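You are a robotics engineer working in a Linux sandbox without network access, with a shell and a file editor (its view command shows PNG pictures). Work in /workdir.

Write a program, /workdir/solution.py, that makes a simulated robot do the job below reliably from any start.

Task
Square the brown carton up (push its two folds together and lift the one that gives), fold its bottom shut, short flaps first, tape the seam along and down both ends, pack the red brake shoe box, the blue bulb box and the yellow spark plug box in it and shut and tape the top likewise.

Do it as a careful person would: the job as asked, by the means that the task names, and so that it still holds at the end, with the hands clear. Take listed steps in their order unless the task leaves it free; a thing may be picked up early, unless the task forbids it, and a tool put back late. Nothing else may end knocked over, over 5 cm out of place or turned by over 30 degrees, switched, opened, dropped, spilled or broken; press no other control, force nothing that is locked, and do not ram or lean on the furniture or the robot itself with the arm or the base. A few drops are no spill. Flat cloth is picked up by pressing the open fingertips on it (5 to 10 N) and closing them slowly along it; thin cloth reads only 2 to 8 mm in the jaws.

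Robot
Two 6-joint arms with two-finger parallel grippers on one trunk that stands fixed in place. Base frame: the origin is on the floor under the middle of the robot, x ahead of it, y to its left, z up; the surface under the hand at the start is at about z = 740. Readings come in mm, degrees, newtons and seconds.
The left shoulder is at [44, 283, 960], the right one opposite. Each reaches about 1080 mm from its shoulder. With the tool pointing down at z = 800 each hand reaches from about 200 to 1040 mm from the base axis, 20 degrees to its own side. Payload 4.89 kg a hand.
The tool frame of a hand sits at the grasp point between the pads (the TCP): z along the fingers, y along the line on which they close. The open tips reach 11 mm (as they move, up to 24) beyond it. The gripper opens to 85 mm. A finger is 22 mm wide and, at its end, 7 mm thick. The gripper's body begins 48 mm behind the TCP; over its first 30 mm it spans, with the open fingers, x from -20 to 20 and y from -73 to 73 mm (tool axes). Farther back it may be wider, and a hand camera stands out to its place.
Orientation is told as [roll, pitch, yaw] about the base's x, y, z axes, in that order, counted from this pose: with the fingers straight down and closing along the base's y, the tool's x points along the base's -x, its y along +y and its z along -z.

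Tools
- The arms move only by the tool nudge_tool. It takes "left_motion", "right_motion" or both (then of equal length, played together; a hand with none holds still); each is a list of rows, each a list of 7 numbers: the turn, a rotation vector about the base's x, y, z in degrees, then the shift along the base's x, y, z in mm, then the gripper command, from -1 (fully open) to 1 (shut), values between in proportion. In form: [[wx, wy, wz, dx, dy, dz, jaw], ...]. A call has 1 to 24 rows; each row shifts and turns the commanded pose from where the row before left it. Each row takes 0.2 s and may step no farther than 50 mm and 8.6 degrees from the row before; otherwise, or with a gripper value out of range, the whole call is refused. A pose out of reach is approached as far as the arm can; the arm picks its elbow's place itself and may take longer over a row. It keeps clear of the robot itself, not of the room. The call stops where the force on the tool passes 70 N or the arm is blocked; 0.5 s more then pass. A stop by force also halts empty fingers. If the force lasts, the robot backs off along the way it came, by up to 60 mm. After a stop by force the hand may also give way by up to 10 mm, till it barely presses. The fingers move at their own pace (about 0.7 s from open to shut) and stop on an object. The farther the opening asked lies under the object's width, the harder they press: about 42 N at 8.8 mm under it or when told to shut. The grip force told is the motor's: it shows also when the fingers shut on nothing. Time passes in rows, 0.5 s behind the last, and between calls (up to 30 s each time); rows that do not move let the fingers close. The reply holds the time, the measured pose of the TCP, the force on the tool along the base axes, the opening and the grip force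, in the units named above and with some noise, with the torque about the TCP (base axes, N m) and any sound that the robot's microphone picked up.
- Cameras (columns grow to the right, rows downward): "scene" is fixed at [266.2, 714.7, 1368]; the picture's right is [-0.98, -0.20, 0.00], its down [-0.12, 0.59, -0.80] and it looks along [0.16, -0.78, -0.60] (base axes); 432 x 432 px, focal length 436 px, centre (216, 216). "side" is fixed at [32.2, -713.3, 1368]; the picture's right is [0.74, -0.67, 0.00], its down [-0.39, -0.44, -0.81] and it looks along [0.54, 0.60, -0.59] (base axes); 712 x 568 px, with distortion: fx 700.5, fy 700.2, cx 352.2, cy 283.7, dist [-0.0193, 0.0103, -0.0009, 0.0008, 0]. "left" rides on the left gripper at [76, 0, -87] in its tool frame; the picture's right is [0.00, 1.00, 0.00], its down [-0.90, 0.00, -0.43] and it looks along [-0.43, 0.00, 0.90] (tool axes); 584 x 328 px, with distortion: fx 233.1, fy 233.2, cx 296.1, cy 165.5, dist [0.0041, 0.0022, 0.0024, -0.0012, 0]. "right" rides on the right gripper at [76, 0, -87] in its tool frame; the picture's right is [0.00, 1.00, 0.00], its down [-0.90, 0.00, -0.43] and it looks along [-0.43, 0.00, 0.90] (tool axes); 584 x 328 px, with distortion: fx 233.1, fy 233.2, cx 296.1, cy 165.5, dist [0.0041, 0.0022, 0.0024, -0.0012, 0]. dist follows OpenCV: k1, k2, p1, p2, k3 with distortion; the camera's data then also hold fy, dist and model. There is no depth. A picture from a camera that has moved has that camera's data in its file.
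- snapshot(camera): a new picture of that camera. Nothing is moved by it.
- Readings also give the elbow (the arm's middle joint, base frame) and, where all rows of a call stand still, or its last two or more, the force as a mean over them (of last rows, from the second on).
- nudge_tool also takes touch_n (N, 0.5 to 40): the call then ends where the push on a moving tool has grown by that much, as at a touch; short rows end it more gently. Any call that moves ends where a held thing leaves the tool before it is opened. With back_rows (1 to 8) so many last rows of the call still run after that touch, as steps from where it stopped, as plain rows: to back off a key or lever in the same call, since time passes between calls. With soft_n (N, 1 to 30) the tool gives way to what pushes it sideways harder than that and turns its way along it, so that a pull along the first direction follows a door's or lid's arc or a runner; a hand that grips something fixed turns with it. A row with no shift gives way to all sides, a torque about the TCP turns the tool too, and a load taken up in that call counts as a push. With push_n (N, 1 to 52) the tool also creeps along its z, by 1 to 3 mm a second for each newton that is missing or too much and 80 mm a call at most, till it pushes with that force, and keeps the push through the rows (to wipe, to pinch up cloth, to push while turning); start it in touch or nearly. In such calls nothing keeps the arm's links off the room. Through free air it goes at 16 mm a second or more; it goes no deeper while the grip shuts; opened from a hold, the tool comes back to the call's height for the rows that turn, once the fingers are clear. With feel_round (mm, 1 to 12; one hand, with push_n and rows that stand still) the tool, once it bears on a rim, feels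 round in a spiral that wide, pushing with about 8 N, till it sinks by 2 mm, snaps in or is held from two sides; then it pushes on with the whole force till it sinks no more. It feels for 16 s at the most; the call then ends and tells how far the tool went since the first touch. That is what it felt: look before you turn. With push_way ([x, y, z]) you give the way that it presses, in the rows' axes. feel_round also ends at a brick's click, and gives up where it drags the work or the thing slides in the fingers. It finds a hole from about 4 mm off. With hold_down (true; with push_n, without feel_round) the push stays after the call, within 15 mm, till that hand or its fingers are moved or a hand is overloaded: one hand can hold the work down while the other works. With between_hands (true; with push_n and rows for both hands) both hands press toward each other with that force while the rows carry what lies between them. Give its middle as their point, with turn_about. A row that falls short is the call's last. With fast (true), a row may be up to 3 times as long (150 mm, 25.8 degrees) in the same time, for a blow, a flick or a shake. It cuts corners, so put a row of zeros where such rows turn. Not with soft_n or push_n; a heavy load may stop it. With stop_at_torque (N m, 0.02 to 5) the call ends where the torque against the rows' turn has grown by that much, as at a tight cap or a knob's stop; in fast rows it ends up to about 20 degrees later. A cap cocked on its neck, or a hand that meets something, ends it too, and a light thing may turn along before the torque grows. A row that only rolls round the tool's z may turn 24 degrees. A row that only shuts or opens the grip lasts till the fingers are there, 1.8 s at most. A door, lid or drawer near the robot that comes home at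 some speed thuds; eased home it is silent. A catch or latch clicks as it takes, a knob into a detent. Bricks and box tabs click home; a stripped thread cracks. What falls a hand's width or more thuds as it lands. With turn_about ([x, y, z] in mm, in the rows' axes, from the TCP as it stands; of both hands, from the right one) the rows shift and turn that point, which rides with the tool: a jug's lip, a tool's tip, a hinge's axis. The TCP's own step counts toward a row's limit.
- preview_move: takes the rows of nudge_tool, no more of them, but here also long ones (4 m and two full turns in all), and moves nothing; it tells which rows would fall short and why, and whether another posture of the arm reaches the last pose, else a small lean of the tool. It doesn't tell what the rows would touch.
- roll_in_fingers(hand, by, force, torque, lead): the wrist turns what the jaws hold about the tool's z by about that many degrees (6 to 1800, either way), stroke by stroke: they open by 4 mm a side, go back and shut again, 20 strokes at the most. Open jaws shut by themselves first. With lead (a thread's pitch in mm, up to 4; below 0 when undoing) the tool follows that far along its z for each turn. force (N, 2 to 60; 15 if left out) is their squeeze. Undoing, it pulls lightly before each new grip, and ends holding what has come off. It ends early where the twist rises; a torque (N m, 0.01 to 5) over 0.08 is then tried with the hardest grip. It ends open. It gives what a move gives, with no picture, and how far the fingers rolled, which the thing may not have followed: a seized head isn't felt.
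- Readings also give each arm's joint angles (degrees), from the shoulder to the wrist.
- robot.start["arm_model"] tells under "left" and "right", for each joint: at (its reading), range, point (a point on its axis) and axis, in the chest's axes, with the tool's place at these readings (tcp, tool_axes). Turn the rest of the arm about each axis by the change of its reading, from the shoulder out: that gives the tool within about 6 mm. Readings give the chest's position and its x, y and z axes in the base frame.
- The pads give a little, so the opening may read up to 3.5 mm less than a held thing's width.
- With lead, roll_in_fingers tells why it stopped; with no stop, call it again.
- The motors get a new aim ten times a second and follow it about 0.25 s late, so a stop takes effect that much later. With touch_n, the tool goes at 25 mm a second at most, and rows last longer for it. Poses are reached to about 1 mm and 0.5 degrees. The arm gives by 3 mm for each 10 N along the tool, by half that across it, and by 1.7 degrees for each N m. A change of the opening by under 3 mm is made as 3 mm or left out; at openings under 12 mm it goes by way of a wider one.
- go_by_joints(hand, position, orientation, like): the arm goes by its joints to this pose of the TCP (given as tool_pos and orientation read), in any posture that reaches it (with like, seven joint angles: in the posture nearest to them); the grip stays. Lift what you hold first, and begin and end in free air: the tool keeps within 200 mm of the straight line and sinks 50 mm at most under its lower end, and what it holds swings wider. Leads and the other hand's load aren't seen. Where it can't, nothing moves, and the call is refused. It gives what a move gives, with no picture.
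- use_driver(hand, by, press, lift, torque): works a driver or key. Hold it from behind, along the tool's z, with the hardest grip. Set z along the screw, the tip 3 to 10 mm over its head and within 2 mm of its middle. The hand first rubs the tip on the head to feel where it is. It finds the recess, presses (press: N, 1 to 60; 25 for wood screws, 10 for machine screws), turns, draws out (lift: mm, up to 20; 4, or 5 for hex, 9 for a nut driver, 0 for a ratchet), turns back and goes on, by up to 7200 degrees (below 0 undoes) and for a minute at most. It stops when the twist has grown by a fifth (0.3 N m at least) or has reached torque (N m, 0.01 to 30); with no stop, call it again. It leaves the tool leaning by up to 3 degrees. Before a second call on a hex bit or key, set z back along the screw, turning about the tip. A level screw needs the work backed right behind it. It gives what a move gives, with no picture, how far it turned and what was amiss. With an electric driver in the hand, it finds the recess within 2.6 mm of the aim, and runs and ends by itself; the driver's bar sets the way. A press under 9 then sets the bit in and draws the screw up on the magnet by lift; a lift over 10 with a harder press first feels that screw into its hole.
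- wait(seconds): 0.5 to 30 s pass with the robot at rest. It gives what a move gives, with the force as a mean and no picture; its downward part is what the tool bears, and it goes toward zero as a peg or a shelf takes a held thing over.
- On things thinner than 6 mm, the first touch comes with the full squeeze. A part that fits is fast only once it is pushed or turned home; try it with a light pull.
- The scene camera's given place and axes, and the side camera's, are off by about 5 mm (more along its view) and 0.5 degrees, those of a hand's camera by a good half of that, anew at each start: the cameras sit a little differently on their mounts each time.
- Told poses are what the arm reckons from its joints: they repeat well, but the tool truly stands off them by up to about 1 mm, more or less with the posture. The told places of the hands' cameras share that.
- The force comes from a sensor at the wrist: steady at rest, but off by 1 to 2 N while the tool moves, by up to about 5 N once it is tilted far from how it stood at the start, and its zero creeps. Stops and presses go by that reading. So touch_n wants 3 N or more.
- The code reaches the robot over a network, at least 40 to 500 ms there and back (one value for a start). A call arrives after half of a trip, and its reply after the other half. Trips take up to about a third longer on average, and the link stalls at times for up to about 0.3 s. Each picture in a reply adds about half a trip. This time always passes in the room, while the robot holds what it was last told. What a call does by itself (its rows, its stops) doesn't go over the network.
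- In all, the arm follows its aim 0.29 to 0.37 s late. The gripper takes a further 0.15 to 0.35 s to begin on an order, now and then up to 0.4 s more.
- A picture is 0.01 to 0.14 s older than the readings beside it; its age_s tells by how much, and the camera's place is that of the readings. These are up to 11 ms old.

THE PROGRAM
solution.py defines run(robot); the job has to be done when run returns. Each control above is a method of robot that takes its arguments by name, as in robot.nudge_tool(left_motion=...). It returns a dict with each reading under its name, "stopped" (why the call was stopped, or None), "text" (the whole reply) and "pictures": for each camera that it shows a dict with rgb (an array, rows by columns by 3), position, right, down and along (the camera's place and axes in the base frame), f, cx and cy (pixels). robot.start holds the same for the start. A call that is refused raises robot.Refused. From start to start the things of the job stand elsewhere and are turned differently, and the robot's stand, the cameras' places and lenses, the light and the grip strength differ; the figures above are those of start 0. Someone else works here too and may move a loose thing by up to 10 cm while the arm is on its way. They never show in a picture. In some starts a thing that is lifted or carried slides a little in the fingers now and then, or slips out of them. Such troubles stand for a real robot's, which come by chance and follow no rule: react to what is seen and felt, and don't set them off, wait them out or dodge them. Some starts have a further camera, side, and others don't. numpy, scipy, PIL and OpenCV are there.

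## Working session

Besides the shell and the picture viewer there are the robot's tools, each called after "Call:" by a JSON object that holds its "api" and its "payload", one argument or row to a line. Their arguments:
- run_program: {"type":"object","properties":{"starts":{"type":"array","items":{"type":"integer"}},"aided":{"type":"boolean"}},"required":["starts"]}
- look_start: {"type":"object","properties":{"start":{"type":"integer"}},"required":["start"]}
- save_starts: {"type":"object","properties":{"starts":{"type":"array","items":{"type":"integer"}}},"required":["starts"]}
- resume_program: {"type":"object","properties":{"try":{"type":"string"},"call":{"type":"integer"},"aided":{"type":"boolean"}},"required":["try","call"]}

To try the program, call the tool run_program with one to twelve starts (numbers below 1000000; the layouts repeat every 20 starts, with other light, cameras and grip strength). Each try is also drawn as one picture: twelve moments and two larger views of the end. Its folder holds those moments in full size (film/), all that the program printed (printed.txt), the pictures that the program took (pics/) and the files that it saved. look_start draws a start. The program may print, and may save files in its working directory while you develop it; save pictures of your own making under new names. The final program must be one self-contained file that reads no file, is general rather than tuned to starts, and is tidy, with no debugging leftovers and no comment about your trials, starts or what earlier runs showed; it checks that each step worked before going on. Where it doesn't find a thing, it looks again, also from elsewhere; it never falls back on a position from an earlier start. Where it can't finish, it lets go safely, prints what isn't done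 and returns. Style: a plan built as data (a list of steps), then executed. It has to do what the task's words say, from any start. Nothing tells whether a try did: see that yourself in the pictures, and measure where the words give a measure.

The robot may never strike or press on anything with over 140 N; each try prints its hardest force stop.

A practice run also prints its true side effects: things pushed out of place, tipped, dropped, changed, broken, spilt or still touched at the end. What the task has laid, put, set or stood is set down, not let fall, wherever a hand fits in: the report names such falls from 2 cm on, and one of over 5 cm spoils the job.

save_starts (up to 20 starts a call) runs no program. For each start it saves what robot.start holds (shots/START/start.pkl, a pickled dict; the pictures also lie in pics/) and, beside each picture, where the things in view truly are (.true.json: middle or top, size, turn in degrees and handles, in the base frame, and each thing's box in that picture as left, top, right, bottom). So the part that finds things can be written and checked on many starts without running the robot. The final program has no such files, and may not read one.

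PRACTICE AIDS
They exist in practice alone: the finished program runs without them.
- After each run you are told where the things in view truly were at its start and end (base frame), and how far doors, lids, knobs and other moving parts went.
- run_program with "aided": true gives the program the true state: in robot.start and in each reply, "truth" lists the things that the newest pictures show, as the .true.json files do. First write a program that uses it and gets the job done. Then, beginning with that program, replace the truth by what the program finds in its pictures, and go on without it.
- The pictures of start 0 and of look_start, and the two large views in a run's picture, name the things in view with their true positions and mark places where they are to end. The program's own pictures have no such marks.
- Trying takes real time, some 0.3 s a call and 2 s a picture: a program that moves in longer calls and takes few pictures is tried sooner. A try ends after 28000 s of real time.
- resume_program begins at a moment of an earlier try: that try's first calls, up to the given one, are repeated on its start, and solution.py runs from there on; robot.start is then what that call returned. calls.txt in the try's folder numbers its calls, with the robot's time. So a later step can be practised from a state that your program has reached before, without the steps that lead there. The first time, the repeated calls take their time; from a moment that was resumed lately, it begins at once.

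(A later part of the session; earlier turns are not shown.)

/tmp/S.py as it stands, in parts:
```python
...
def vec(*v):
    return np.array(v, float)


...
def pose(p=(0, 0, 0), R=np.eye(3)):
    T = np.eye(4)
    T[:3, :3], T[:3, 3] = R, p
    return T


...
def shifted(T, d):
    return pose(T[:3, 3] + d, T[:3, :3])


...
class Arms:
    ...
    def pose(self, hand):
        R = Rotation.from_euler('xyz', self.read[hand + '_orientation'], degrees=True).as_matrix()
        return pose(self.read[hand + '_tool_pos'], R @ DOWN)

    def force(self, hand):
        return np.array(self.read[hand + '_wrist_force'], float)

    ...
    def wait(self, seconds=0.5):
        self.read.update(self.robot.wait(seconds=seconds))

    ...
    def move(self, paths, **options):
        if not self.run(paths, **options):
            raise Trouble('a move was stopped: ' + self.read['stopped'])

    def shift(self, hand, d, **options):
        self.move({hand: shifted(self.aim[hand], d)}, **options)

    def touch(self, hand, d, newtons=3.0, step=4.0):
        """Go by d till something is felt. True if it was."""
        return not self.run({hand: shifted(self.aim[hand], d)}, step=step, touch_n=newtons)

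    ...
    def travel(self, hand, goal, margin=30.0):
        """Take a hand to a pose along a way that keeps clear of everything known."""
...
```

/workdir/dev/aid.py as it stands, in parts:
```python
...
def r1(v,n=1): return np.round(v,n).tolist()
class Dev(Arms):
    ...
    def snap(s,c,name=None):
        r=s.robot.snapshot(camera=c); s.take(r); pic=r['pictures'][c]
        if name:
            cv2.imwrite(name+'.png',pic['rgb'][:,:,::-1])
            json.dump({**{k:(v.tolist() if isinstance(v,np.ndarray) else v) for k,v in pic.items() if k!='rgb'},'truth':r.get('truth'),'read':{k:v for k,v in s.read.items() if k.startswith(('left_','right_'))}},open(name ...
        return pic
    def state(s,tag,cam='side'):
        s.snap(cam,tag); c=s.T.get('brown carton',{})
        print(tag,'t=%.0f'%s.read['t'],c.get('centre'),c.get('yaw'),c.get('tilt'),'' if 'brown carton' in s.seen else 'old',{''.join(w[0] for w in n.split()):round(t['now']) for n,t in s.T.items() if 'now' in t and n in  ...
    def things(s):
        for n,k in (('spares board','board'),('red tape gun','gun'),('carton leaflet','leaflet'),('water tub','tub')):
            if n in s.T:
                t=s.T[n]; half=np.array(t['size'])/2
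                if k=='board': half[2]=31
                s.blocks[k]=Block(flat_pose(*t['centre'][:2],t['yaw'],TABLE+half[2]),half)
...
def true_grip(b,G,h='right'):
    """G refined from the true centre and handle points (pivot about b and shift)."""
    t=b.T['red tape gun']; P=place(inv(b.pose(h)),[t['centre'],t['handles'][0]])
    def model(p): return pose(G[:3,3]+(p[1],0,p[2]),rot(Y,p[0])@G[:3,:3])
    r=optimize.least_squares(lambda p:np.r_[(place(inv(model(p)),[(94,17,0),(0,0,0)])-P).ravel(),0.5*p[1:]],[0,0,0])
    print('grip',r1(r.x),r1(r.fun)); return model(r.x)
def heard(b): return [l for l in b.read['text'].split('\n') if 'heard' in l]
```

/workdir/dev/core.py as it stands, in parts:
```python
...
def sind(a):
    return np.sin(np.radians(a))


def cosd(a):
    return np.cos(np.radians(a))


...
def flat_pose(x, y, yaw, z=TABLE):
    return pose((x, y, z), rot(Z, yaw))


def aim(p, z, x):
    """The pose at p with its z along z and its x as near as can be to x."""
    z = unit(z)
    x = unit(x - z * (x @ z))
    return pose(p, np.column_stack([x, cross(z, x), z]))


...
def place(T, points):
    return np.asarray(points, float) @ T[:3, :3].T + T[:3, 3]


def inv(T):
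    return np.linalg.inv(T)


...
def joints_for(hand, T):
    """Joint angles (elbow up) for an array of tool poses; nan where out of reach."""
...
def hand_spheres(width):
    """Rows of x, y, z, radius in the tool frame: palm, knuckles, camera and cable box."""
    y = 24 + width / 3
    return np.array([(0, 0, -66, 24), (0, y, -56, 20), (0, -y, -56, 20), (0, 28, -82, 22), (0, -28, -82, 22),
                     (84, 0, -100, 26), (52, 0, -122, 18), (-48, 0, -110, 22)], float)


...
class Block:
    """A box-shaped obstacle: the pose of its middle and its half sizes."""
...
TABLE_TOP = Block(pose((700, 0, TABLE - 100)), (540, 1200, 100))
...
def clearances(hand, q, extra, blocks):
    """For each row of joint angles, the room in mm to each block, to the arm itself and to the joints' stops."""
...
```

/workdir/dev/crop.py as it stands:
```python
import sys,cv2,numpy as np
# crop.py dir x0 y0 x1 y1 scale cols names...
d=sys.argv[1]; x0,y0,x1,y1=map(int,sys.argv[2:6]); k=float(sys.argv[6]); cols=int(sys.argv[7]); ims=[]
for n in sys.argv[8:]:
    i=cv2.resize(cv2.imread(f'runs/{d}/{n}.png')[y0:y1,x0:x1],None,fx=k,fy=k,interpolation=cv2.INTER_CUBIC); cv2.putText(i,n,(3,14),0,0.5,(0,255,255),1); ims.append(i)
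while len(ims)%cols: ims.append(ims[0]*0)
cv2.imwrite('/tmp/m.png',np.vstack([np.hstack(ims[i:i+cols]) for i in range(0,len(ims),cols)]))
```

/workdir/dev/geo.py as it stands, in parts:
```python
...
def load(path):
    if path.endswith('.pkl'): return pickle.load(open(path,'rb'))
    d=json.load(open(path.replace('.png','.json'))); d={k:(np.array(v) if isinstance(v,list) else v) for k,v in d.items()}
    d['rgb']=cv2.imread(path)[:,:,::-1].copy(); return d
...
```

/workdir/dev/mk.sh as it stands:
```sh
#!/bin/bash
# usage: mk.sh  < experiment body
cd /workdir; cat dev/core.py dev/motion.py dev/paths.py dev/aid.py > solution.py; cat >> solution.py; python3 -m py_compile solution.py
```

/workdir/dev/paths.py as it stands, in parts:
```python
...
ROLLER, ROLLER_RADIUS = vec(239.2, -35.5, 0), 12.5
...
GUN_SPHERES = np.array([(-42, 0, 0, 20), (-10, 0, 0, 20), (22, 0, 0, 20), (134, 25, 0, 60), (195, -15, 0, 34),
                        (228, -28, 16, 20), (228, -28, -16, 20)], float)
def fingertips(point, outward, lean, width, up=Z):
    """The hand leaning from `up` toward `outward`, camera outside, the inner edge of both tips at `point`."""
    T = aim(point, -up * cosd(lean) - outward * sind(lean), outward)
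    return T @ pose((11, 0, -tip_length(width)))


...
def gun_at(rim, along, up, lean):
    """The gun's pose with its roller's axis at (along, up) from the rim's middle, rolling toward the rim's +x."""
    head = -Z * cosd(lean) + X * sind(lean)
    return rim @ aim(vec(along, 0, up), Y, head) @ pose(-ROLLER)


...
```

Call:
{"api": "resume_program", "payload": {
  "try": "025_start14",
  "call": 96,
  "aided": true
}}

```text
start 14: the program ran to its end; ended at 211 s after 16 calls; force stops 0; side effects: parcel gun is still touched; picture: runs/026_start14/film.png
truly, at the start (base frame, mm): brown carton middle [433.0, -199.0, 742.0], turned -92.0 degrees; red brake shoe box middle [424.0, 138.0, 776.0], turned 115.0 degrees; brown carton inside top [388.0, -197.0, 828.0], turned -92.0 degrees; blue bulb box middle [508.0, 170.0, 780.0], turned 111.0 degrees; yellow spark plug box middle [587.0, 201.0, 771.0], turned 108.0 degrees; spares board middle [508.0, 170.0, 749.0], turned 111.0 degrees; brown carton back top flap middle [520.0, -372.0, 752.0], turned to 0.0 degrees (shut 90.0, open 0.0); brown carton right top flap middle [515.0, -407.0, 745.0], turned to -0.0 degrees (shut 90.0, open 0.0); brown carton back wall middle [426.0, -368.0, 752.0], turned to 178.0 degrees (shut 90.0, open 0.0); brown carton right wall middle [425.0, -404.0, 745.0], turned to 2.0 degrees (shut 90.0, open 0.0); brown carton front top flap middle [526.0, -202.0, 742.0], turned to 0.0 degrees (shut 90.0, open 0.0); brown carton left top flap middle [524.0, -167.0, 749.0], turned to 0.0 degrees (shut 90.0, open 0.0); water tub middle [816.0, 250.0, 767.0], turned -90.0 degrees; brown carton left wall middle [434.0, -163.0, 749.0], turned to 2.0 degrees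 (shut 90.0, open 0.0); brown carton back bottom flap middle [333.0, -365.0, 752.0], turned to 0.0 degrees (shut 90.0, open 0.0); brown carton right bottom flap middle [335.0, -400.0, 745.0], turned to -0.0 degrees (shut 90.0, open 0.0)
truly, at the end (base frame, mm): brown carton middle [358.0, -221.0, 876.0], turned -75.0 degrees; red brake shoe box middle [424.0, 138.0, 776.0], turned 115.0 degrees; brown carton inside top [442.0, -198.0, 921.0], turned -75.0 degrees; blue bulb box middle [508.0, 170.0, 780.0], turned 111.0 degrees; yellow spark plug box middle [587.0, 201.0, 771.0], turned 108.0 degrees; red tape gun middle [458.0, -267.0, 1220.0], turned 105.0 degrees; brown carton left bottom flap middle [421.0, -124.0, 923.0], turned to 90.0 degrees (shut 90.0, open 0.0); brown carton front bottom flap middle [400.0, -210.0, 927.0], turned to 90.3 degrees (shut 90.0, open 0.0); brown carton left wall middle [411.0, -82.0, 876.0], turned to 89.1 degrees (shut 90.0, open 0.0); brown carton back bottom flap middle [485.0, -189.0, 927.0], turned to 90.2 degrees (shut 90.0, open 0.0); brown carton right bottom flap middle [463.0, -275.0, 923.0], turned to 90.0 degrees (shut 90.0, open 0.0); brown carton left top flap middle [411.0, -82.0, 787.0], turned to -0.0 degrees (shut 90.0, open 0.0); brown carton back wall middle [526.0, -178.0, 876.0], turned to 90.9 degrees (shut 90.0, open 0.0); brown carton front top flap middle [358.0, -221.0, 783.0], turned to -0.2 degrees (shut 90.0, open 0.0); brown carton right wall middle [474.0, -317.0, 876.0], turned to 89.1 degrees (shut 90.0, open 0.0); brown carton right top flap middle [474.0, -317.0, 787.0], turned to -0.0 degrees (shut 90.0, open 0.0)
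truly, parts that move: brown carton back top flap turns from 90 (shut) to 0 (open) degrees: 0 at the start, 0 to 0 on the way, 0 at the end; brown carton right top flap turns from 90 (shut) to 0 (open) degrees: -0 at the start, -0 to -0 on the way, -0 at the end; brown carton back wall turns from 90 (shut) to 0 (open) degrees: 178 at the start, 90.9 to 178 on the way, 90.9 at the end; brown carton right wall turns from 90 (shut) to 0 (open) degrees: 2 at the start, 2 to 89.1 on the way, 89.1 at the end; brown carton front top flap turns from 90 (shut) to 0 (open) degrees: 0 at the start, -0.2 to 0.6 on the way, -0.2 at the end; brown carton left top flap turns from 90 (shut) to 0 (open) degrees: 0 at the start, 0 to 0 on the way, -0 at the end; brown carton left wall turns from 90 (shut) to 0 (open) degrees: 2 at the start, 2 to 89.1 on the way, 89.1 at the end; brown carton back bottom flap turns from 90 (shut) to 0 (open) degrees: 0 at the start, 0 to 90.3 on the way, 90.2 at the end
grip [-5.4, -3.0, -0.0] [0.0, -0.5, -0.0, 0.7, -0.1, -0.3, -1.5, -0.0]
start [-3.6, -5.2, 6.1] [36.1, 1.1, 10.5] []
['arm_model', 'chest axes', 'chest position', 'heard', 'left_elbow', 'left_finger_force', 'left_grip_width', 'left_joint angles', 'left_mean force', 'left_orientation', 'left_tool_pos', 'left_wrist_force', 'left_wrist_torque', 'pictures', "right joints allow a turn about the tool's z of", 'right_elbow', 'right_finger_force', 'right_grip_width', 'right_joint angles', 'right_mean force', 'right_orientation', 'right_tool_pos', 'right_wrist_force', 'right_wrist_torque', 'stopped', 't', 'text', 'truth']
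lift [-2.4, -5.5, -3.3] [39.4, 2.0, 15.8] []
lift [-1.9, -5.5, -2.4] [39.4, 2.1, 24.5] []
lift [-2.1, -5.2, -2.2] [39.9, 1.0, 32.6] []
lift [-2.0, -5.5, -2.6] [38.9, 1.6, 40.1] []
fwd [-1.8, -4.9, -2.5] [69.5, 1.5, 40.6] []
a t=202 [358.0, -221.0, 876.0] -75.0 90  {'lbf': 90, 'rbf': 90, 'fbf': 90, 'bbf': 90, 'lw': 89, 'rw': 89, 'bw': 91, 'ltf': 0, 'ftf': 0, 'rtf': 0} F [3.6, -1.5, 2.7] [-5.2, 0.5, -2.5]
up [-1.9, -5.3, -2.4] [69.8, 1.1, 80.4] []
b t=206 [358.0, -221.0, 876.0] -75.0 90  {'lbf': 90, 'rbf': 90, 'fbf': 90, 'bbf': 90, 'lw': 89, 'rw': 89, 'bw': 91, 'ltf': 0, 'ftf': 0, 'rtf': 0} F [3.4, -1.1, 2.8] [-5.6, 0.5, -2.4]
up [-1.7, -5.5, -3.2] [69.7, 1.2, 140.4] ['heard: snap']
c t=209 [358.0, -221.0, 876.0] -75.0 90  {'lbf': 90, 'rbf': 90, 'fbf': 90, 'bbf': 90, 'lw': 89, 'rw': 89, 'bw': 91, 'ltf': 0, 'ftf': 0, 'rtf': 0} F [3.4, -1.0, 2.5] [-5.7, 0.2, -3.2]
```

```bash
cd /workdir; python3 dev/crop.py runs/026_start14 150 20 420 280 1.7 4 l0 l1 l2 l3
```

```text
[ WARN:0@0.012] global loadsave.cpp:275 findDecoder imread_('runs/runs/026_start14/l0.png'): can't open/read file: check file path/integrity
Traceback (most recent call last):
  File "/workdir/dev/crop.py", line 5, in <module>
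    i=cv2.resize(cv2.imread(f'runs/{d}/{n}.png')[y0:y1,x0:x1],None,fx=k,fy=k,interpolation=cv2.INTER_CUBIC); cv2.putText(i,n,(3,14),0,0.5,(0,255,255),1); ims.append(i)
                 ~~~~~~~~~~~~~~~~~~~~~~~~~~~~~~~^^^^^^^^^^^^^
TypeError: 'NoneType' object is not subscriptable
```

View /tmp/m.png

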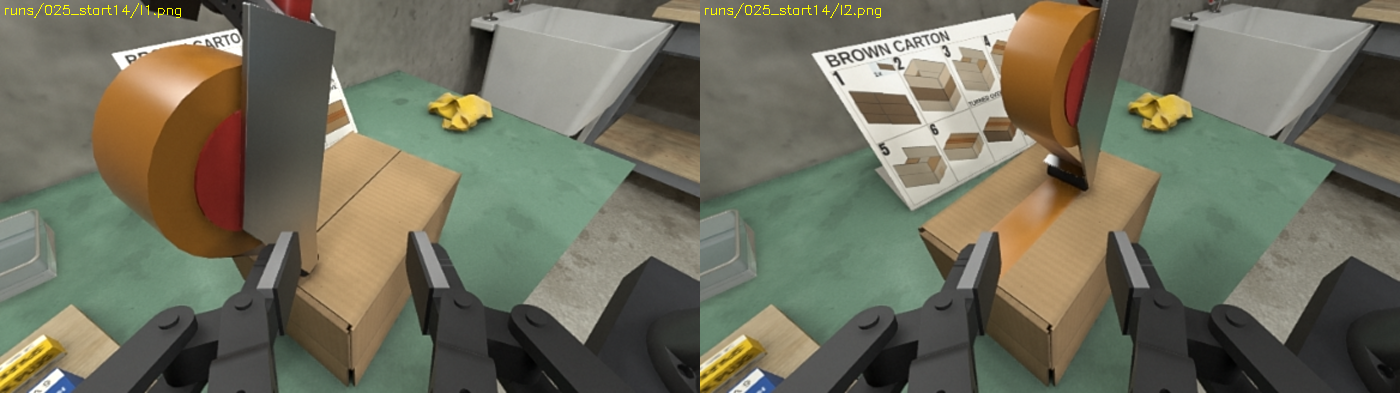

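```bash
cd /workdir; python3 dev/crop.py 026_start14 150 0 420 280 1.4 4 l0 l1 l2 l3
```

```text
(no output)
```

View /tmp/m.png

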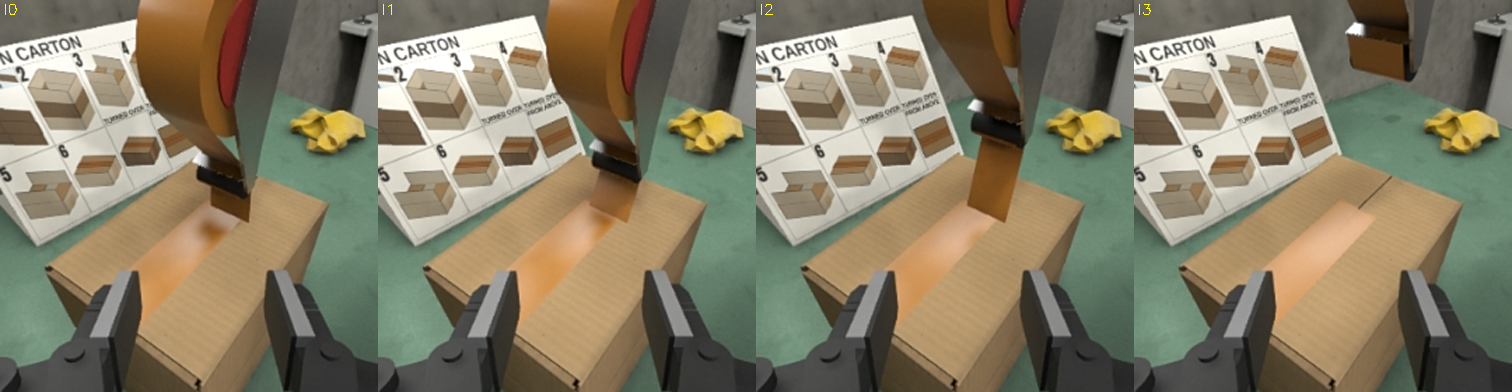

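```bash
cd /workdir
cat dev/core.py dev/motion.py dev/paths.py > /tmp/base.py; cat > /tmp/t.py <<'E'
exec(open('/tmp/base.py').read())
rim=flat_pose(442,-199,-75,926)
gam=25; G=aim((60,0,4),-Z*cosd(gam)+X*sind(gam),-X)
L=GUN_SPHERES.copy(); L[:,:3]=place(inv(G),GUN_SPHERES[:,:3])
bl={'leaflet':Block(flat_pose(880,-274,-84,873),(210,75,133)),'table':TABLE_TOP}
for a,u,p in [(36,16,-20),(120,16,-45),(136,0,-60),(136,-60,-60),(136,-60,-75),(136,-60,-35),(-136,-60,0),(-136,0,0),(-136,-60,15)]:
    q=joints_for('right',(gun_at(rim,a,u,p)@G)[None]); c=clearances('right',q,np.vstack([hand_spheres(22),L]),bl)
    print(a,u,p,np.round(q[0]),{k:int(v[0]) for k,v in c.items() if v[0]<80})
E
python3 /tmp/t.py
```

```text
36 16 -20 [  4.  29.  64.  27.  91. -22.] {'itself': 63}
120 16 -45 [-12.  35.  63.  25.  98. -50.] {'itself': 46}
136 0 -60 [-17.  41.  62.  25. 100. -65.] {'leaflet': 69, 'itself': 57}
136 -60 -60 [-17.  43.  67.  32. 100. -65.] {'leaflet': 26, 'itself': 66}
136 -60 -75 [-20.  50.  64.  30. 100. -77.] {'leaflet': 20, 'itself': 75}
136 -60 -35 [-10.  34.  70.  35.  99. -41.] {'itself': 59}
-136 -60 0 [28. 39. 59. 34. 78.  6.] {}
-136 0 0 [28. 38. 52. 25. 78.  6.] {}
-136 -60 15 [33. 45. 52. 31. 79. 21.] {}
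```

```bash
cd /workdir; cat > dev/x3.py <<'E'
def run(robot):
    b=Dev(robot); b.snap('side'); b.things(); h='right'; b.blocks.pop('gun',0)
    b.blocks['leaflet']=Block(flat_pose(880,-274,-84,873),(210,75,133))
    rim=flat_pose(442.3,-199.3,-75,926)
    b.blocks['carton']=Block(rim@pose((0,0,-92)),(124,89,95))
    G=pose((60,0,4),true_grip(b,aim((60,0,4),-Z*cosd(20)+X*sind(20),-X))[:3,:3])
    b.load[h]=GUN_SPHERES.copy(); b.load[h][:,:3]=place(inv(G),GUN_SPHERES[:,:3])
    def rep(t):
        f=(b.force(h))@rim[:3,:3]; print(t,r1(f),r1(b.force('left')@rim[:3,:3],0),r1((inv(rim)@b.pose(h)@inv(G)@pose(ROLLER))[:3,3]),heard(b))
    b.aim[h]=gun_at(rim,36,11.5,-20)@G*0+b.aim[h]
    b.wait(); rep('start')
    back=rim@fingertips(vec(-123.5,0,-40),-X,30,70); b.jaw['left']=70.
    b.travel('left',shifted(back,-30*rim[:3,0]+40*Z)); b.move({'left':shifted(back,-8*rim[:3,0])}); b.move({'left':back},step=3); rep('back')
    def go(a,u,p,t=''): b.move({h:gun_at(rim,a,u,p)@G},step=6,turn=4); rep('%s %.0f %.0f %.0f'%(t,a,u,p))
    go(80,12,-35); go(123.5,12,-55)
    for k in (30,60,90): go(123.5+8.5*sind(k),3.5+8.5*cosd(k),-60)
    b.state('corner')
    for d in (-15,-30,-45,-60): go(131,d,-60)
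    b.state('down')
    for p in (-52,-46,-40,-34): go(133,-60,p)
    b.state('tilted')
    go(160,-60,-34); b.state('off')
E
dev/mk.sh < dev/x3.py
```

```text
(no output)
```

Call:
{"api": "resume_program", "payload": {
  "try": "025_start14",
  "call": 96,
  "aided": true
}}

```text
start 14: the program ran to its end; ended at 235 s after 24 calls; force stops 0; side effects: spares carton left is still touched; parcel gun is still touched; picture: runs/027_start14/film.png
truly, at the start (base frame, mm): brown carton middle [433.0, -199.0, 742.0], turned -92.0 degrees; red brake shoe box middle [424.0, 138.0, 776.0], turned 115.0 degrees; brown carton inside top [388.0, -197.0, 828.0], turned -92.0 degrees; blue bulb box middle [508.0, 170.0, 780.0], turned 111.0 degrees; yellow spark plug box middle [587.0, 201.0, 771.0], turned 108.0 degrees; spares board middle [508.0, 170.0, 749.0], turned 111.0 degrees; brown carton back top flap middle [520.0, -372.0, 752.0], turned to 0.0 degrees (shut 90.0, open 0.0); brown carton right top flap middle [515.0, -407.0, 745.0], turned to -0.0 degrees (shut 90.0, open 0.0); brown carton back wall middle [426.0, -368.0, 752.0], turned to 178.0 degrees (shut 90.0, open 0.0); brown carton right wall middle [425.0, -404.0, 745.0], turned to 2.0 degrees (shut 90.0, open 0.0); brown carton front top flap middle [526.0, -202.0, 742.0], turned to 0.0 degrees (shut 90.0, open 0.0); brown carton left top flap middle [524.0, -167.0, 749.0], turned to 0.0 degrees (shut 90.0, open 0.0); water tub middle [816.0, 250.0, 767.0], turned -90.0 degrees; brown carton left wall middle [434.0, -163.0, 749.0], turned to 2.0 degrees (shut 90.0, open 0.0); brown carton back bottom flap middle [333.0, -365.0, 752.0], turned to 0.0 degrees (shut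 90.0, open 0.0); brown carton right bottom flap middle [335.0, -400.0, 745.0], turned to -0.0 degrees (shut 90.0, open 0.0)
truly, at the end (base frame, mm): brown carton middle [360.0, -222.0, 876.0], turned -74.0 degrees; red brake shoe box middle [424.0, 138.0, 776.0], turned 115.0 degrees; brown carton inside top [443.0, -198.0, 921.0], turned -74.0 degrees; blue bulb box middle [508.0, 170.0, 780.0], turned 111.0 degrees; yellow spark plug box middle [587.0, 201.0, 771.0], turned 108.0 degrees; brown carton left wall middle [410.0, -82.0, 876.0], turned to 89.1 degrees (shut 90.0, open 0.0); red tape gun middle [493.0, -391.0, 1011.0], turned 105.0 degrees; brown carton left bottom flap middle [422.0, -124.0, 923.0], turned to 89.8 degrees (shut 90.0, open 0.0); brown carton left top flap middle [410.0, -82.0, 787.0], turned to -0.0 degrees (shut 90.0, open 0.0); brown carton front bottom flap middle [401.0, -210.0, 927.0], turned to 90.1 degrees (shut 90.0, open 0.0); brown carton back bottom flap middle [486.0, -189.0, 927.0], turned to 90.1 degrees (shut 90.0, open 0.0); brown carton back wall middle [528.0, -177.0, 876.0], turned to 90.9 degrees (shut 90.0, open 0.0); brown carton right bottom flap middle [466.0, -275.0, 923.0], turned to 89.8 degrees (shut 90.0, open 0.0); brown carton right wall middle [477.0, -317.0, 876.0], turned to 89.1 degrees (shut 90.0, open 0.0); brown carton front top flap middle [360.0, -222.0, 783.0], turned to -0.1 degrees (shut 90.0, open 0.0); brown carton right top flap middle [477.0, -317.0, 787.0], turned to -0.0 degrees (shut 90.0, open 0.0)
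truly, parts that move: brown carton back top flap turns from 90 (shut) to 0 (open) degrees: 0 at the start, 0 to 0 on the way, 0 at the end; brown carton right top flap turns from 90 (shut) to 0 (open) degrees: -0 at the start, -0 to -0 on the way, -0 at the end; brown carton back wall turns from 90 (shut) to 0 (open) degrees: 178 at the start, 90.9 to 178 on the way, 90.9 at the end; brown carton right wall turns from 90 (shut) to 0 (open) degrees: 2 at the start, 2 to 89.1 on the way, 89.1 at the end; brown carton front top flap turns from 90 (shut) to 0 (open) degrees: 0 at the start, -0.2 to 0 on the way, -0.1 at the end; brown carton left top flap turns from 90 (shut) to 0 (open) degrees: 0 at the start, 0 to 0 on the way, -0 at the end; brown carton left wall turns from 90 (shut) to 0 (open) degrees: 2 at the start, 2 to 89.1 on the way, 89.1 at the end; brown carton back bottom flap turns from 90 (shut) to 0 (open) degrees: 0 at the start, 0 to 90.3 on the way, 90.1 at the end
grip [-5.4, -3.0, -0.0] [0.0, -0.5, -0.0, 0.7, -0.1, -0.3, -1.5, -0.0]
start [-3.6, -5.2, 6.1] [2.0, 3.0, 3.0] [37.4, -0.9, 13.3] []
back [-2.7, -5.6, 6.6] [1.0, 1.0, 2.0] [37.9, -0.9, 13.3] []
 80 12 -35 [-3.3, -6.2, 5.0] [-0.0, 1.0, 3.0] [80.1, -0.3, 12.5] ['heard: rip, rip']
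 124 12 -55 [-1.1, -6.2, 1.8] [-0.0, 0.0, 2.0] [126.5, -0.1, 9.7] ['heard: rip, rip']
 128 11 -60 [-2.3, -6.7, -2.1] [0.0, 1.0, 2.0] [131.0, 0.6, 6.5] []
 131 8 -60 [-2.9, -6.6, -2.3] [1.0, 1.0, 2.0] [134.9, 0.5, 3.3] []
 132 4 -60 [-2.2, -7.2, -1.1] [1.0, 1.0, 2.0] [136.7, 0.3, -0.2] []
corner t=217 [358.0, -221.0, 876.0] -75.0 90  {'lbf': 90, 'rbf': 90, 'fbf': 90, 'bbf': 90, 'lw': 89, 'rw': 89, 'bw': 91, 'ltf': 0, 'ftf': 0, 'rtf': 0} F [0.9, -0.4, 2.3] [-7.5, 0.3, -1.1]
 131 -15 -60 [-0.4, -5.9, -2.1] [-1.0, 1.0, 2.0] [136.3, 0.8, -19.5] []
 131 -30 -60 [-0.3, -6.8, -2.4] [-2.0, 0.0, 2.0] [136.3, 0.8, -34.7] []
 131 -45 -60 [-0.5, -6.7, -1.9] [-1.0, 0.0, 2.0] [136.3, 0.9, -49.6] []
 131 -60 -60 [-0.1, -6.9, -1.7] [-1.0, 1.0, 2.0] [135.9, 0.5, -64.7] []
down t=224 [360.0, -221.0, 876.0] -74.0 90  {'lbf': 90, 'rbf': 90, 'fbf': 90, 'bbf': 90, 'lw': 89, 'rw': 89, 'bw': 91, 'ltf': 0, 'ftf': 0, 'rtf': 0} F [0.2, 1.2, 1.8] [-6.7, -1.7, -1.7]
 133 -60 -52 [-2.3, -6.8, -3.0] [1.0, 0.0, 1.0] [137.2, -0.9, -63.8] []
 133 -60 -46 [-1.6, -6.5, -2.6] [1.0, 0.0, 2.0] [137.0, -1.2, -62.9] []
 133 -60 -40 [1.9, -7.3, -0.4] [-2.0, -0.0, 2.0] [138.5, -0.9, -62.3] []
 133 -60 -34 [8.8, -6.2, 4.9] [-6.0, 0.0, 2.0] [142.7, -0.7, -61.1] []
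tilted t=232 [359.0, -220.0, 876.0] -74.0 90  {'lbf': 90, 'rbf': 90, 'fbf': 90, 'bbf': 90, 'lw': 89, 'rw': 89, 'bw': 91, 'ltf': 0, 'ftf': 0, 'rtf': 0} F [-1.1, 5.7, 2.2] [-3.7, -10.1, 4.9]
 160 -60 -34 [-2.2, -6.2, -1.9] [0.0, 1.0, 3.0] [164.7, -0.1, -62.2] []
off t=234 [360.0, -222.0, 876.0] -74.0 90  {'lbf': 90, 'rbf': 90, 'fbf': 90, 'bbf': 90, 'lw': 89, 'rw': 89, 'bw': 91, 'ltf': 0, 'ftf': 0, 'rtf': 0} F [1.1, -0.1, 2.6] [-6.6, 0.5, -1.9]
```

```bash
cd /workdir; head -12 runs/027_start14/printed.txt; python3 dev/crop.py 027_start14 270 220 440 380 2.2 4 corner down tilted off
```

```text
grip [-5.4, -3.0, -0.0] [0.0, -0.5, -0.0, 0.7, -0.1, -0.3, -1.5, -0.0]
start [-3.6, -5.2, 6.1] [2.0, 3.0, 3.0] [37.4, -0.9, 13.3] []
back [-2.7, -5.6, 6.6] [1.0, 1.0, 2.0] [37.9, -0.9, 13.3] []
 80 12 -35 [-3.3, -6.2, 5.0] [-0.0, 1.0, 3.0] [80.1, -0.3, 12.5] ['heard: rip, rip']
 124 12 -55 [-1.1, -6.2, 1.8] [-0.0, 0.0, 2.0] [126.5, -0.1, 9.7] ['heard: rip, rip']
 128 11 -60 [-2.3, -6.7, -2.1] [0.0, 1.0, 2.0] [131.0, 0.6, 6.5] []
 131 8 -60 [-2.9, -6.6, -2.3] [1.0, 1.0, 2.0] [134.9, 0.5, 3.3] []
 132 4 -60 [-2.2, -7.2, -1.1] [1.0, 1.0, 2.0] [136.7, 0.3, -0.2] []
corner t=217 [358.0, -221.0, 876.0] -75.0 90  {'lbf': 90, 'rbf': 90, 'fbf': 90, 'bbf': 90, 'lw': 89, 'rw': 89, 'bw': 91, 'ltf': 0, 'ftf': 0, 'rtf': 0} F [0.9, -0.4, 2.3] [-7.5, 0.3, -1.1]
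 131 -15 -60 [-0.4, -5.9, -2.1] [-1.0, 1.0, 2.0] [136.3, 0.8, -19.5] []
 131 -30 -60 [-0.3, -6.8, -2.4] [-2.0, 0.0, 2.0] [136.3, 0.8, -34.7] []
 131 -45 -60 [-0.5, -6.7, -1.9] [-1.0, 0.0, 2.0] [136.3, 0.9, -49.6] []
```

View /tmp/m.png

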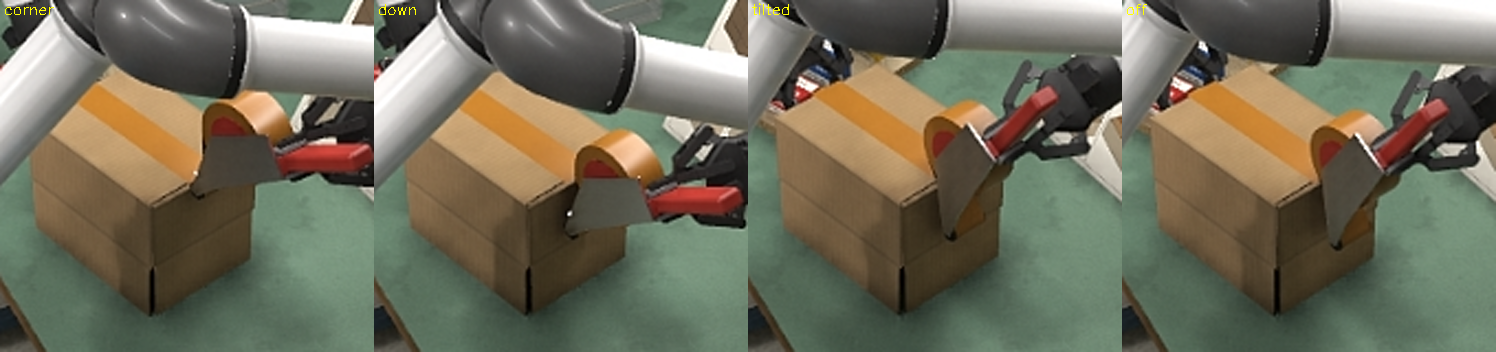

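```bash
cd /workdir; tail -28 runs/027_start14/calls.txt | tr '\n' ';'; python3 - <<'E'
s=open('dev/x3.py').read()
i=s.index("    go(80,12,-35)")
s=s[:i]+'''    b.shift(h,6*Z); b.touch(h,-10*Z,3); rep('reset')
    b.shift('left',3*rim[:3,0])
    go(80,12,-35); go(121,12,-55)
    for k in (30,60,90): go(121+7*sind(k),5+7*cosd(k),-60)
    b.state('corner')
    for d in (-15,-30,-45,-60): go(127,d,-60)
    b.state('down')
    go(150,-60,-60); b.state('away')
    for p in (-45,-30,-15,0,15): go(175,-60,p); b.state('p%d'%p)
'''
s=s.replace("    b.aim[h]=gun_at(rim,36,11.5,-20)@G*0+b.aim[h]\n","")
open('dev/x3.py','w').write(s)
E
dev/mk.sh < dev/x3.py
```

```text
93 186.0 s nudge_tool;94 188.2 s nudge_tool;95 190.4 s nudge_tool;96 192.5 s nudge_tool;97 192.8 s snapshot;98 194.3 s wait;99 200.1 s nudge_tool;100 201.4 s nudge_tool;101 202.8 s nudge_tool;102 204.4 s nudge_tool;103 208.4 s nudge_tool;104 212.9 s nudge_tool;105 214.7 s nudge_tool;106 215.8 s nudge_tool;107 217.1 s nudge_tool;108 217.4 s snapshot;109 219.3 s nudge_tool;110 220.9 s nudge_tool;111 222.5 s nudge_tool;112 224.1 s nudge_tool;113 224.4 s snapshot;114 226.6 s nudge_tool;115 228.3 s nudge_tool;116 230.1 s nudge_tool;117 231.9 s nudge_tool;118 232.2 s snapshot;119 234.4 s nudge_tool;120 234.7 s snapshot;
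```

Call:
{"api": "resume_program", "payload": {
  "try": "025_start14",
  "call": 96,
  "aided": true
}}

```text
start 14: the program crashed; ended at 242 s after 29 calls; force stops 1, the hardest at 78 N; side effects: parcel gun is still touched; picture: runs/028_start14/film.png
truly, at the start (base frame, mm): brown carton middle [433.0, -199.0, 742.0], turned -92.0 degrees; red brake shoe box middle [424.0, 138.0, 776.0], turned 115.0 degrees; brown carton inside top [388.0, -197.0, 828.0], turned -92.0 degrees; blue bulb box middle [508.0, 170.0, 780.0], turned 111.0 degrees; yellow spark plug box middle [587.0, 201.0, 771.0], turned 108.0 degrees; spares board middle [508.0, 170.0, 749.0], turned 111.0 degrees; brown carton back top flap middle [520.0, -372.0, 752.0], turned to 0.0 degrees (shut 90.0, open 0.0); brown carton right top flap middle [515.0, -407.0, 745.0], turned to -0.0 degrees (shut 90.0, open 0.0); brown carton back wall middle [426.0, -368.0, 752.0], turned to 178.0 degrees (shut 90.0, open 0.0); brown carton right wall middle [425.0, -404.0, 745.0], turned to 2.0 degrees (shut 90.0, open 0.0); brown carton front top flap middle [526.0, -202.0, 742.0], turned to 0.0 degrees (shut 90.0, open 0.0); brown carton left top flap middle [524.0, -167.0, 749.0], turned to 0.0 degrees (shut 90.0, open 0.0); water tub middle [816.0, 250.0, 767.0], turned -90.0 degrees; brown carton left wall middle [434.0, -163.0, 749.0], turned to 2.0 degrees (shut 90.0, open 0.0); brown carton back bottom flap middle [333.0, -365.0, 752.0], turned to 0.0 degrees (shut 90.0, open 0.0); brown carton right bottom flap middle [335.0, -400.0, 745.0], turned to -0.0 degrees (shut 90.0, open 0.0)
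truly, at the end (base frame, mm): brown carton middle [387.0, -216.0, 879.0], turned -74.0 degrees; red brake shoe box middle [424.0, 138.0, 776.0], turned 115.0 degrees; brown carton inside top [472.0, -192.0, 920.0], turned -74.0 degrees; blue bulb box middle [508.0, 170.0, 780.0], turned 111.0 degrees; yellow spark plug box middle [587.0, 201.0, 771.0], turned 108.0 degrees; brown carton left wall middle [438.0, -76.0, 876.0], turned to 89.1 degrees (shut 90.0, open 0.0); brown carton left bottom flap middle [450.0, -117.0, 916.0], turned to 98.8 degrees (shut 90.0, open 0.0); red tape gun middle [477.0, -291.0, 1046.0], turned 69.0 degrees; brown carton left top flap middle [435.0, -78.0, 786.0], turned to 1.4 degrees (shut 90.0, open 0.0); brown carton front bottom flap middle [430.0, -203.0, 928.0], turned to 90.1 degrees (shut 90.0, open 0.0); brown carton back bottom flap middle [515.0, -182.0, 924.0], turned to 90.9 degrees (shut 90.0, open 0.0); brown carton right bottom flap middle [494.0, -270.0, 912.0], turned to 104.0 degrees (shut 90.0, open 0.0); brown carton back wall middle [555.0, -171.0, 872.0], turned to 90.9 degrees (shut 90.0, open 0.0); brown carton front top flap middle [383.0, -217.0, 785.0], turned to -1.3 degrees (shut 90.0, open 0.0); brown carton right wall middle [504.0, -311.0, 875.0], turned to 89.1 degrees (shut 90.0, open 0.0); brown carton right top flap middle [501.0, -312.0, 786.0], turned to -1.2 degrees (shut 90.0, open 0.0)
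truly, parts that move: brown carton back top flap turns from 90 (shut) to 0 (open) degrees: 0 at the start, 0 to 0 on the way, 0 at the end; brown carton right top flap turns from 90 (shut) to 0 (open) degrees: -0 at the start, -1.4 to -0 on the way, -1.2 at the end; brown carton back wall turns from 90 (shut) to 0 (open) degrees: 178 at the start, 90.9 to 178 on the way, 90.9 at the end; brown carton right wall turns from 90 (shut) to 0 (open) degrees: 2 at the start, 2 to 89.1 on the way, 89.1 at the end; brown carton front top flap turns from 90 (shut) to 0 (open) degrees: 0 at the start, -1.4 to 0 on the way, -1.3 at the end; brown carton left top flap turns from 90 (shut) to 0 (open) degrees: 0 at the start, 0 to 1.4 on the way, 1.4 at the end; brown carton left wall turns from 90 (shut) to 0 (open) degrees: 2 at the start, 2 to 89.1 on the way, 89.1 at the end; brown carton back bottom flap turns from 90 (shut) to 0 (open) degrees: 0 at the start, 0 to 90.9 on the way, 90.9 at the end
0, 2.0] [121.5, -2.8, -8.5] []
 127 -30 -60 [-1.3, -7.3, 8.7] [0.0, 2.0, 2.0] [121.0, -1.8, -21.9] ['heard: rip']
 127 -45 -60 [-1.6, -8.0, 9.6] [0.0, 1.0, 2.0] [119.8, -2.1, -36.3] []
 127 -60 -60 [-1.2, -7.3, 10.0] [-0.0, 1.0, 2.0] [119.6, -1.6, -50.3] []
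down t=228 [359.0, -224.0, 876.0] -75.0 90  {'lbf': 90, 'rbf': 90, 'fbf': 90, 'bbf': 90, 'lw': 89, 'rw': 89, 'bw': 91, 'ltf': 0, 'ftf': 0, 'rtf': 0} F [1.3, 0.4, 2.3] [-7.4, -0.7, 10.0]
 150 -60 -60 [-3.4, -7.0, 8.4] [0.0, 1.0, 2.0] [142.4, -0.7, -51.3] []
away t=230 [359.0, -224.0, 876.0] -75.0 90  {'lbf': 90, 'rbf': 90, 'fbf': 90, 'bbf': 90, 'lw': 89, 'rw': 89, 'bw': 91, 'ltf': 0, 'ftf': 0, 'rtf': 0} F [1.3, 0.1, 2.2] [-7.7, 1.5, 8.4]
 175 -60 -45 [-2.6, -6.7, 10.3] [0.0, 1.0, 2.0] [165.6, -2.1, -52.1] []
p-45 t=233 [359.0, -224.0, 876.0] -75.0 90  {'lbf': 90, 'rbf': 90, 'fbf': 90, 'bbf': 90, 'lw': 89, 'rw': 89, 'bw': 91, 'ltf': 0, 'ftf': 0, 'rtf': 0} F [1.0, -0.1, 2.3] [-7.2, 0.8, 10.3]
 175 -60 -30 [0.3, -6.9, 18.3] [1.0, 1.0, 2.0] [160.3, -0.2, -50.8] []
p-30 t=236 [359.0, -224.0, 876.0] -75.0 90  {'lbf': 90, 'rbf': 90, 'fbf': 90, 'bbf': 90, 'lw': 89, 'rw': 89, 'bw': 91, 'ltf': 0, 'ftf': 0, 'rtf': 0} F [1.2, -0.5, 2.0] [-6.6, -2.1, 18.3]
   OFF t=239 {'right': [7.4, 7.4]} ["right joints allow a turn about the tool's z of: [190.0, -150.0]"]
 175 -60 -15 [1.5, -6.8, 30.1] [1.0, 1.0, 2.0] [152.1, 6.0, -49.8] []
p-15 t=239 [361.0, -224.0, 876.0] -75.0 90  {'lbf': 90, 'rbf': 90, 'fbf': 90, 'bbf': 90, 'lw': 89, 'rw': 89, 'bw': 91, 'ltf': 0, 'ftf': -1, 'rtf': 0} F [1.5, -0.2, 2.2] [-6.2, -3.2, 30.1]
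Traceback (most recent call last):
  File "solution.py", line 496, in run
    for p in (-45,-30,-15,0,15): go(175,-60,p); b.state('p%d'%p)
                                 ~~^^^^^^^^^^^
  File "solution.py", line 487, in go
    def go(a,u,p,t=''): b.move({h:gun_at(rim,a,u,p)@G},step=6,turn=4); rep('%s %.0f %.0f %.0f'%(t,a,u,p))
                        ~~~~~~^^^^^^^^^^^^^^^^^^^^^^^^^^^^^^^^^^^^^^^
  File "solution.py", line 286, in move
    raise Trouble('a move was stopped: ' + self.read['stopped'])
<run_path>.Trouble: a move was stopped: stopped in row 8 (right hand): the force on the tool passed its limit at 78 N (the readings are from after the stop); the commanded pose is now the measured one
```

```bash
cd /workdir; head -8 runs/028_start14/printed.txt; python3 dev/crop.py 028_start14 270 220 440 380 2.2 4 corner down away p-45 p-30 p-15 p0 p15
```

```text
grip [-5.4, -3.0, -0.0] [0.0, -0.5, -0.0, 0.7, -0.1, -0.3, -1.5, -0.0]
start [-3.6, -5.2, 6.1] [2.0, 3.0, 3.0] [37.4, -0.9, 13.3] []
back [-3.5, -5.6, 5.9] [-0.0, 1.0, 2.0] [38.1, -1.2, 13.3] []
reset [-1.7, -6.1, 1.8] [1.0, 1.0, 2.0] [40.3, -1.2, 13.5] []
 80 12 -35 [-2.3, -6.3, 3.0] [-1.0, 1.0, 2.0] [78.2, 0.8, 12.9] ['heard: rip, rip']
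 121 12 -55 [-3.1, -6.2, 1.1] [0.0, 1.0, 2.0] [119.8, -0.1, 11.6] ['heard: rip, rip']
 124 11 -60 [-3.0, -6.5, 0.5] [-0.0, 1.0, 3.0] [123.3, -0.3, 11.1] []
 127 8 -60 [-2.4, -6.2, 4.4] [0.0, 1.0, 2.0] [124.0, -0.1, 10.9] [][ WARN:0@0.207] global loadsave.cpp:275 findDecoder imread_('runs/028_start14/p0.png'): can't open/read file: check file path/integrity
Traceback (most recent call last):
  File "/workdir/dev/crop.py", line 5, in <module>
    i=cv2.resize(cv2.imread(f'runs/{d}/{n}.png')[y0:y1,x0:x1],None,fx=k,fy=k,interpolation=cv2.INTER_CUBIC); cv2.putText(i,n,(3,14),0,0.5,(0,255,255),1); ims.append(i)
                 ~~~~~~~~~~~~~~~~~~~~~~~~~~~~~~~^^^^^^^^^^^^^
TypeError: 'NoneType' object is not subscriptable
```

View /tmp/m.png

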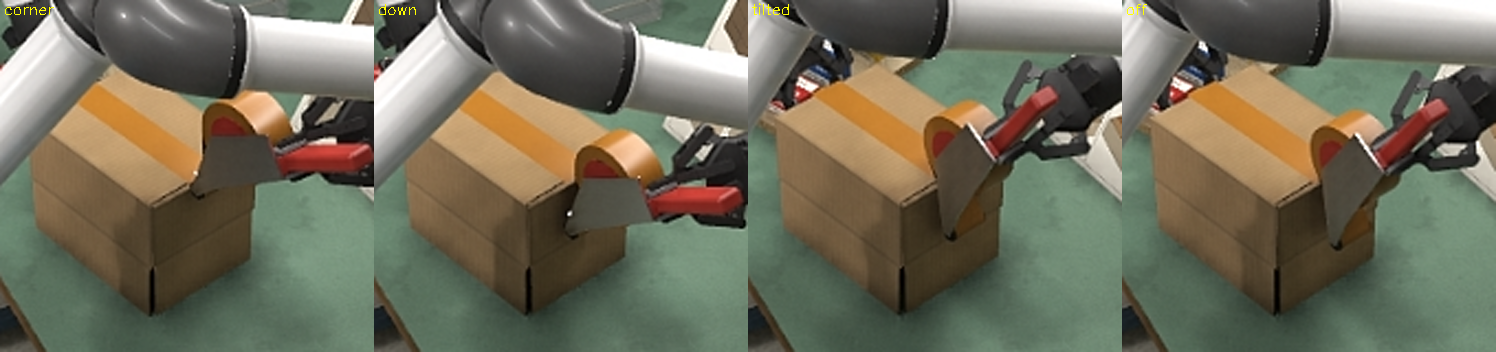

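```bash
cd /workdir; cat > dev/crop.py <<'E'
import sys,cv2,os,numpy as np
if os.path.exists('/tmp/m.png'): os.remove('/tmp/m.png')
d=sys.argv[1]; x0,y0,x1,y1=map(int,sys.argv[2:6]); k=float(sys.argv[6]); cols=int(sys.argv[7]); ims=[]
for n in sys.argv[8:]:
    i=cv2.imread(f'runs/{d}/{n}.png')
    if i is None: continue
    i=cv2.resize(i[y0:y1,x0:x1],None,fx=k,fy=k,interpolation=cv2.INTER_CUBIC); cv2.putText(i,n,(3,14),0,0.5,(0,255,255),1); ims.append(i)
H=max(i.shape[0] for i in ims); W=max(i.shape[1] for i in ims)
ims=[np.pad(i,((0,H-i.shape[0]),(0,W-i.shape[1]),(0,0))) for i in ims]
while len(ims)%cols: ims.append(0*ims[0])
cv2.imwrite('/tmp/m.png',np.vstack([np.hstack(ims[r:r+cols]) for r in range(0,len(ims),cols)]))
E
python3 dev/crop.py 028_start14 270 220 440 380 2.2 4 corner down away p-45; sed -n 8,12p runs/028_start14/printed.txt; grep -n "" runs/028_start14/calls.txt | sed -n 97,112p | tr '\n' ';'
```

```text
 127 8 -60 [-2.4, -6.2, 4.4] [0.0, 1.0, 2.0] [124.0, -0.1, 10.9] []
 128 5 -60 [-1.8, -6.8, 6.0] [-0.0, 1.0, 3.0] [124.4, 0.4, 9.1] []
corner t=221 [359.0, -224.0, 876.0] -75.0 90  {'lbf': 90, 'rbf': 90, 'fbf': 90, 'bbf': 90, 'lw': 89, 'rw': 89, 'bw': 91, 'ltf': 0, 'ftf': 0, 'rtf': 0} F [0.8, 0.3, 2.7] [-7.0, 0.0, 6.0]
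 127 -15 -60 [-1.4, -6.8, 8.4] [1.0, 1.0, 2.0] [121.5, -2.8, -8.5] []
 127 -30 -60 [-1.3, -7.3, 8.7] [0.0, 2.0, 2.0] [121.0, -1.8, -21.9] ['heard: rip']
97:97 192.8 s snapshot;98:98 194.3 s wait;99:99 200.1 s nudge_tool;100:100 201.4 s nudge_tool;101:101 202.8 s nudge_tool;102:102 204.4 s nudge_tool;103:103 205.6 s nudge_tool;104:104 207.0 s nudge_tool;105:105 208.2 s nudge_tool;106:106 212.1 s nudge_tool;107:107 216.5 s nudge_tool;108:108 218.4 s nudge_tool;109:109 219.5 s nudge_tool;110:110 220.7 s nudge_tool;111:111 221.0 s snapshot;112:112 223.0 s nudge_tool;
```

View /tmp/m.png

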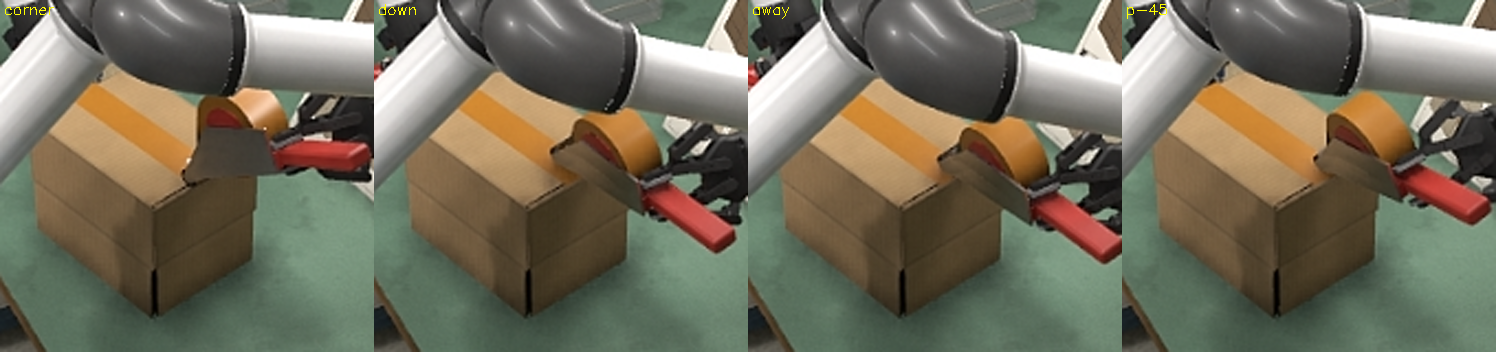

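```bash
cd /workdir
cat > dev/x3.py <<'E'
def run(robot):
    b=Dev(robot); b.snap('side'); b.things(); h='right'; b.blocks.pop('gun',0)
    rim=flat_pose(442.3,-199.3,-75,926)
    G=pose((60,0,4),true_grip(b,aim((60,0,4),-Z*cosd(20)+X*sind(20),-X))[:3,:3])
    b.load[h]=GUN_SPHERES.copy(); b.load[h][:,:3]=place(inv(G),GUN_SPHERES[:,:3])
    def rep(t):
        f=(b.force(h))@rim[:3,:3]; print(t,r1(f),r1(b.force('left')@rim[:3,:3],0),r1((inv(rim)@b.pose(h)@inv(G)@pose(ROLLER))[:3,3]),heard(b))
    def go(a,u,p,t=''): b.move({h:gun_at(rim,a,u,p)@G},step=6,turn=4); rep('%s %.0f %.0f %.0f'%(t,a,u,p))
    b.shift('left',3*rim[:3,0])
    go(80,11,-30); go(125,11,-45); go(140,6,-60); go(142,-8,-70)
    for a in (136,133,130,127): go(a,-8,-70)
    b.state('corner')
    for d in (-20,-35,-50,-65): go(127,d,-70)
    b.state('down')
    go(160,-65,-70); b.state('away')
    for p in (-55,-40,-25,-10): go(200,-65,p); b.state('p%d'%p)
    go(200,30,-10); b.state('up')
E
dev/mk.sh < dev/x3.py
```

```text
(no output)
```

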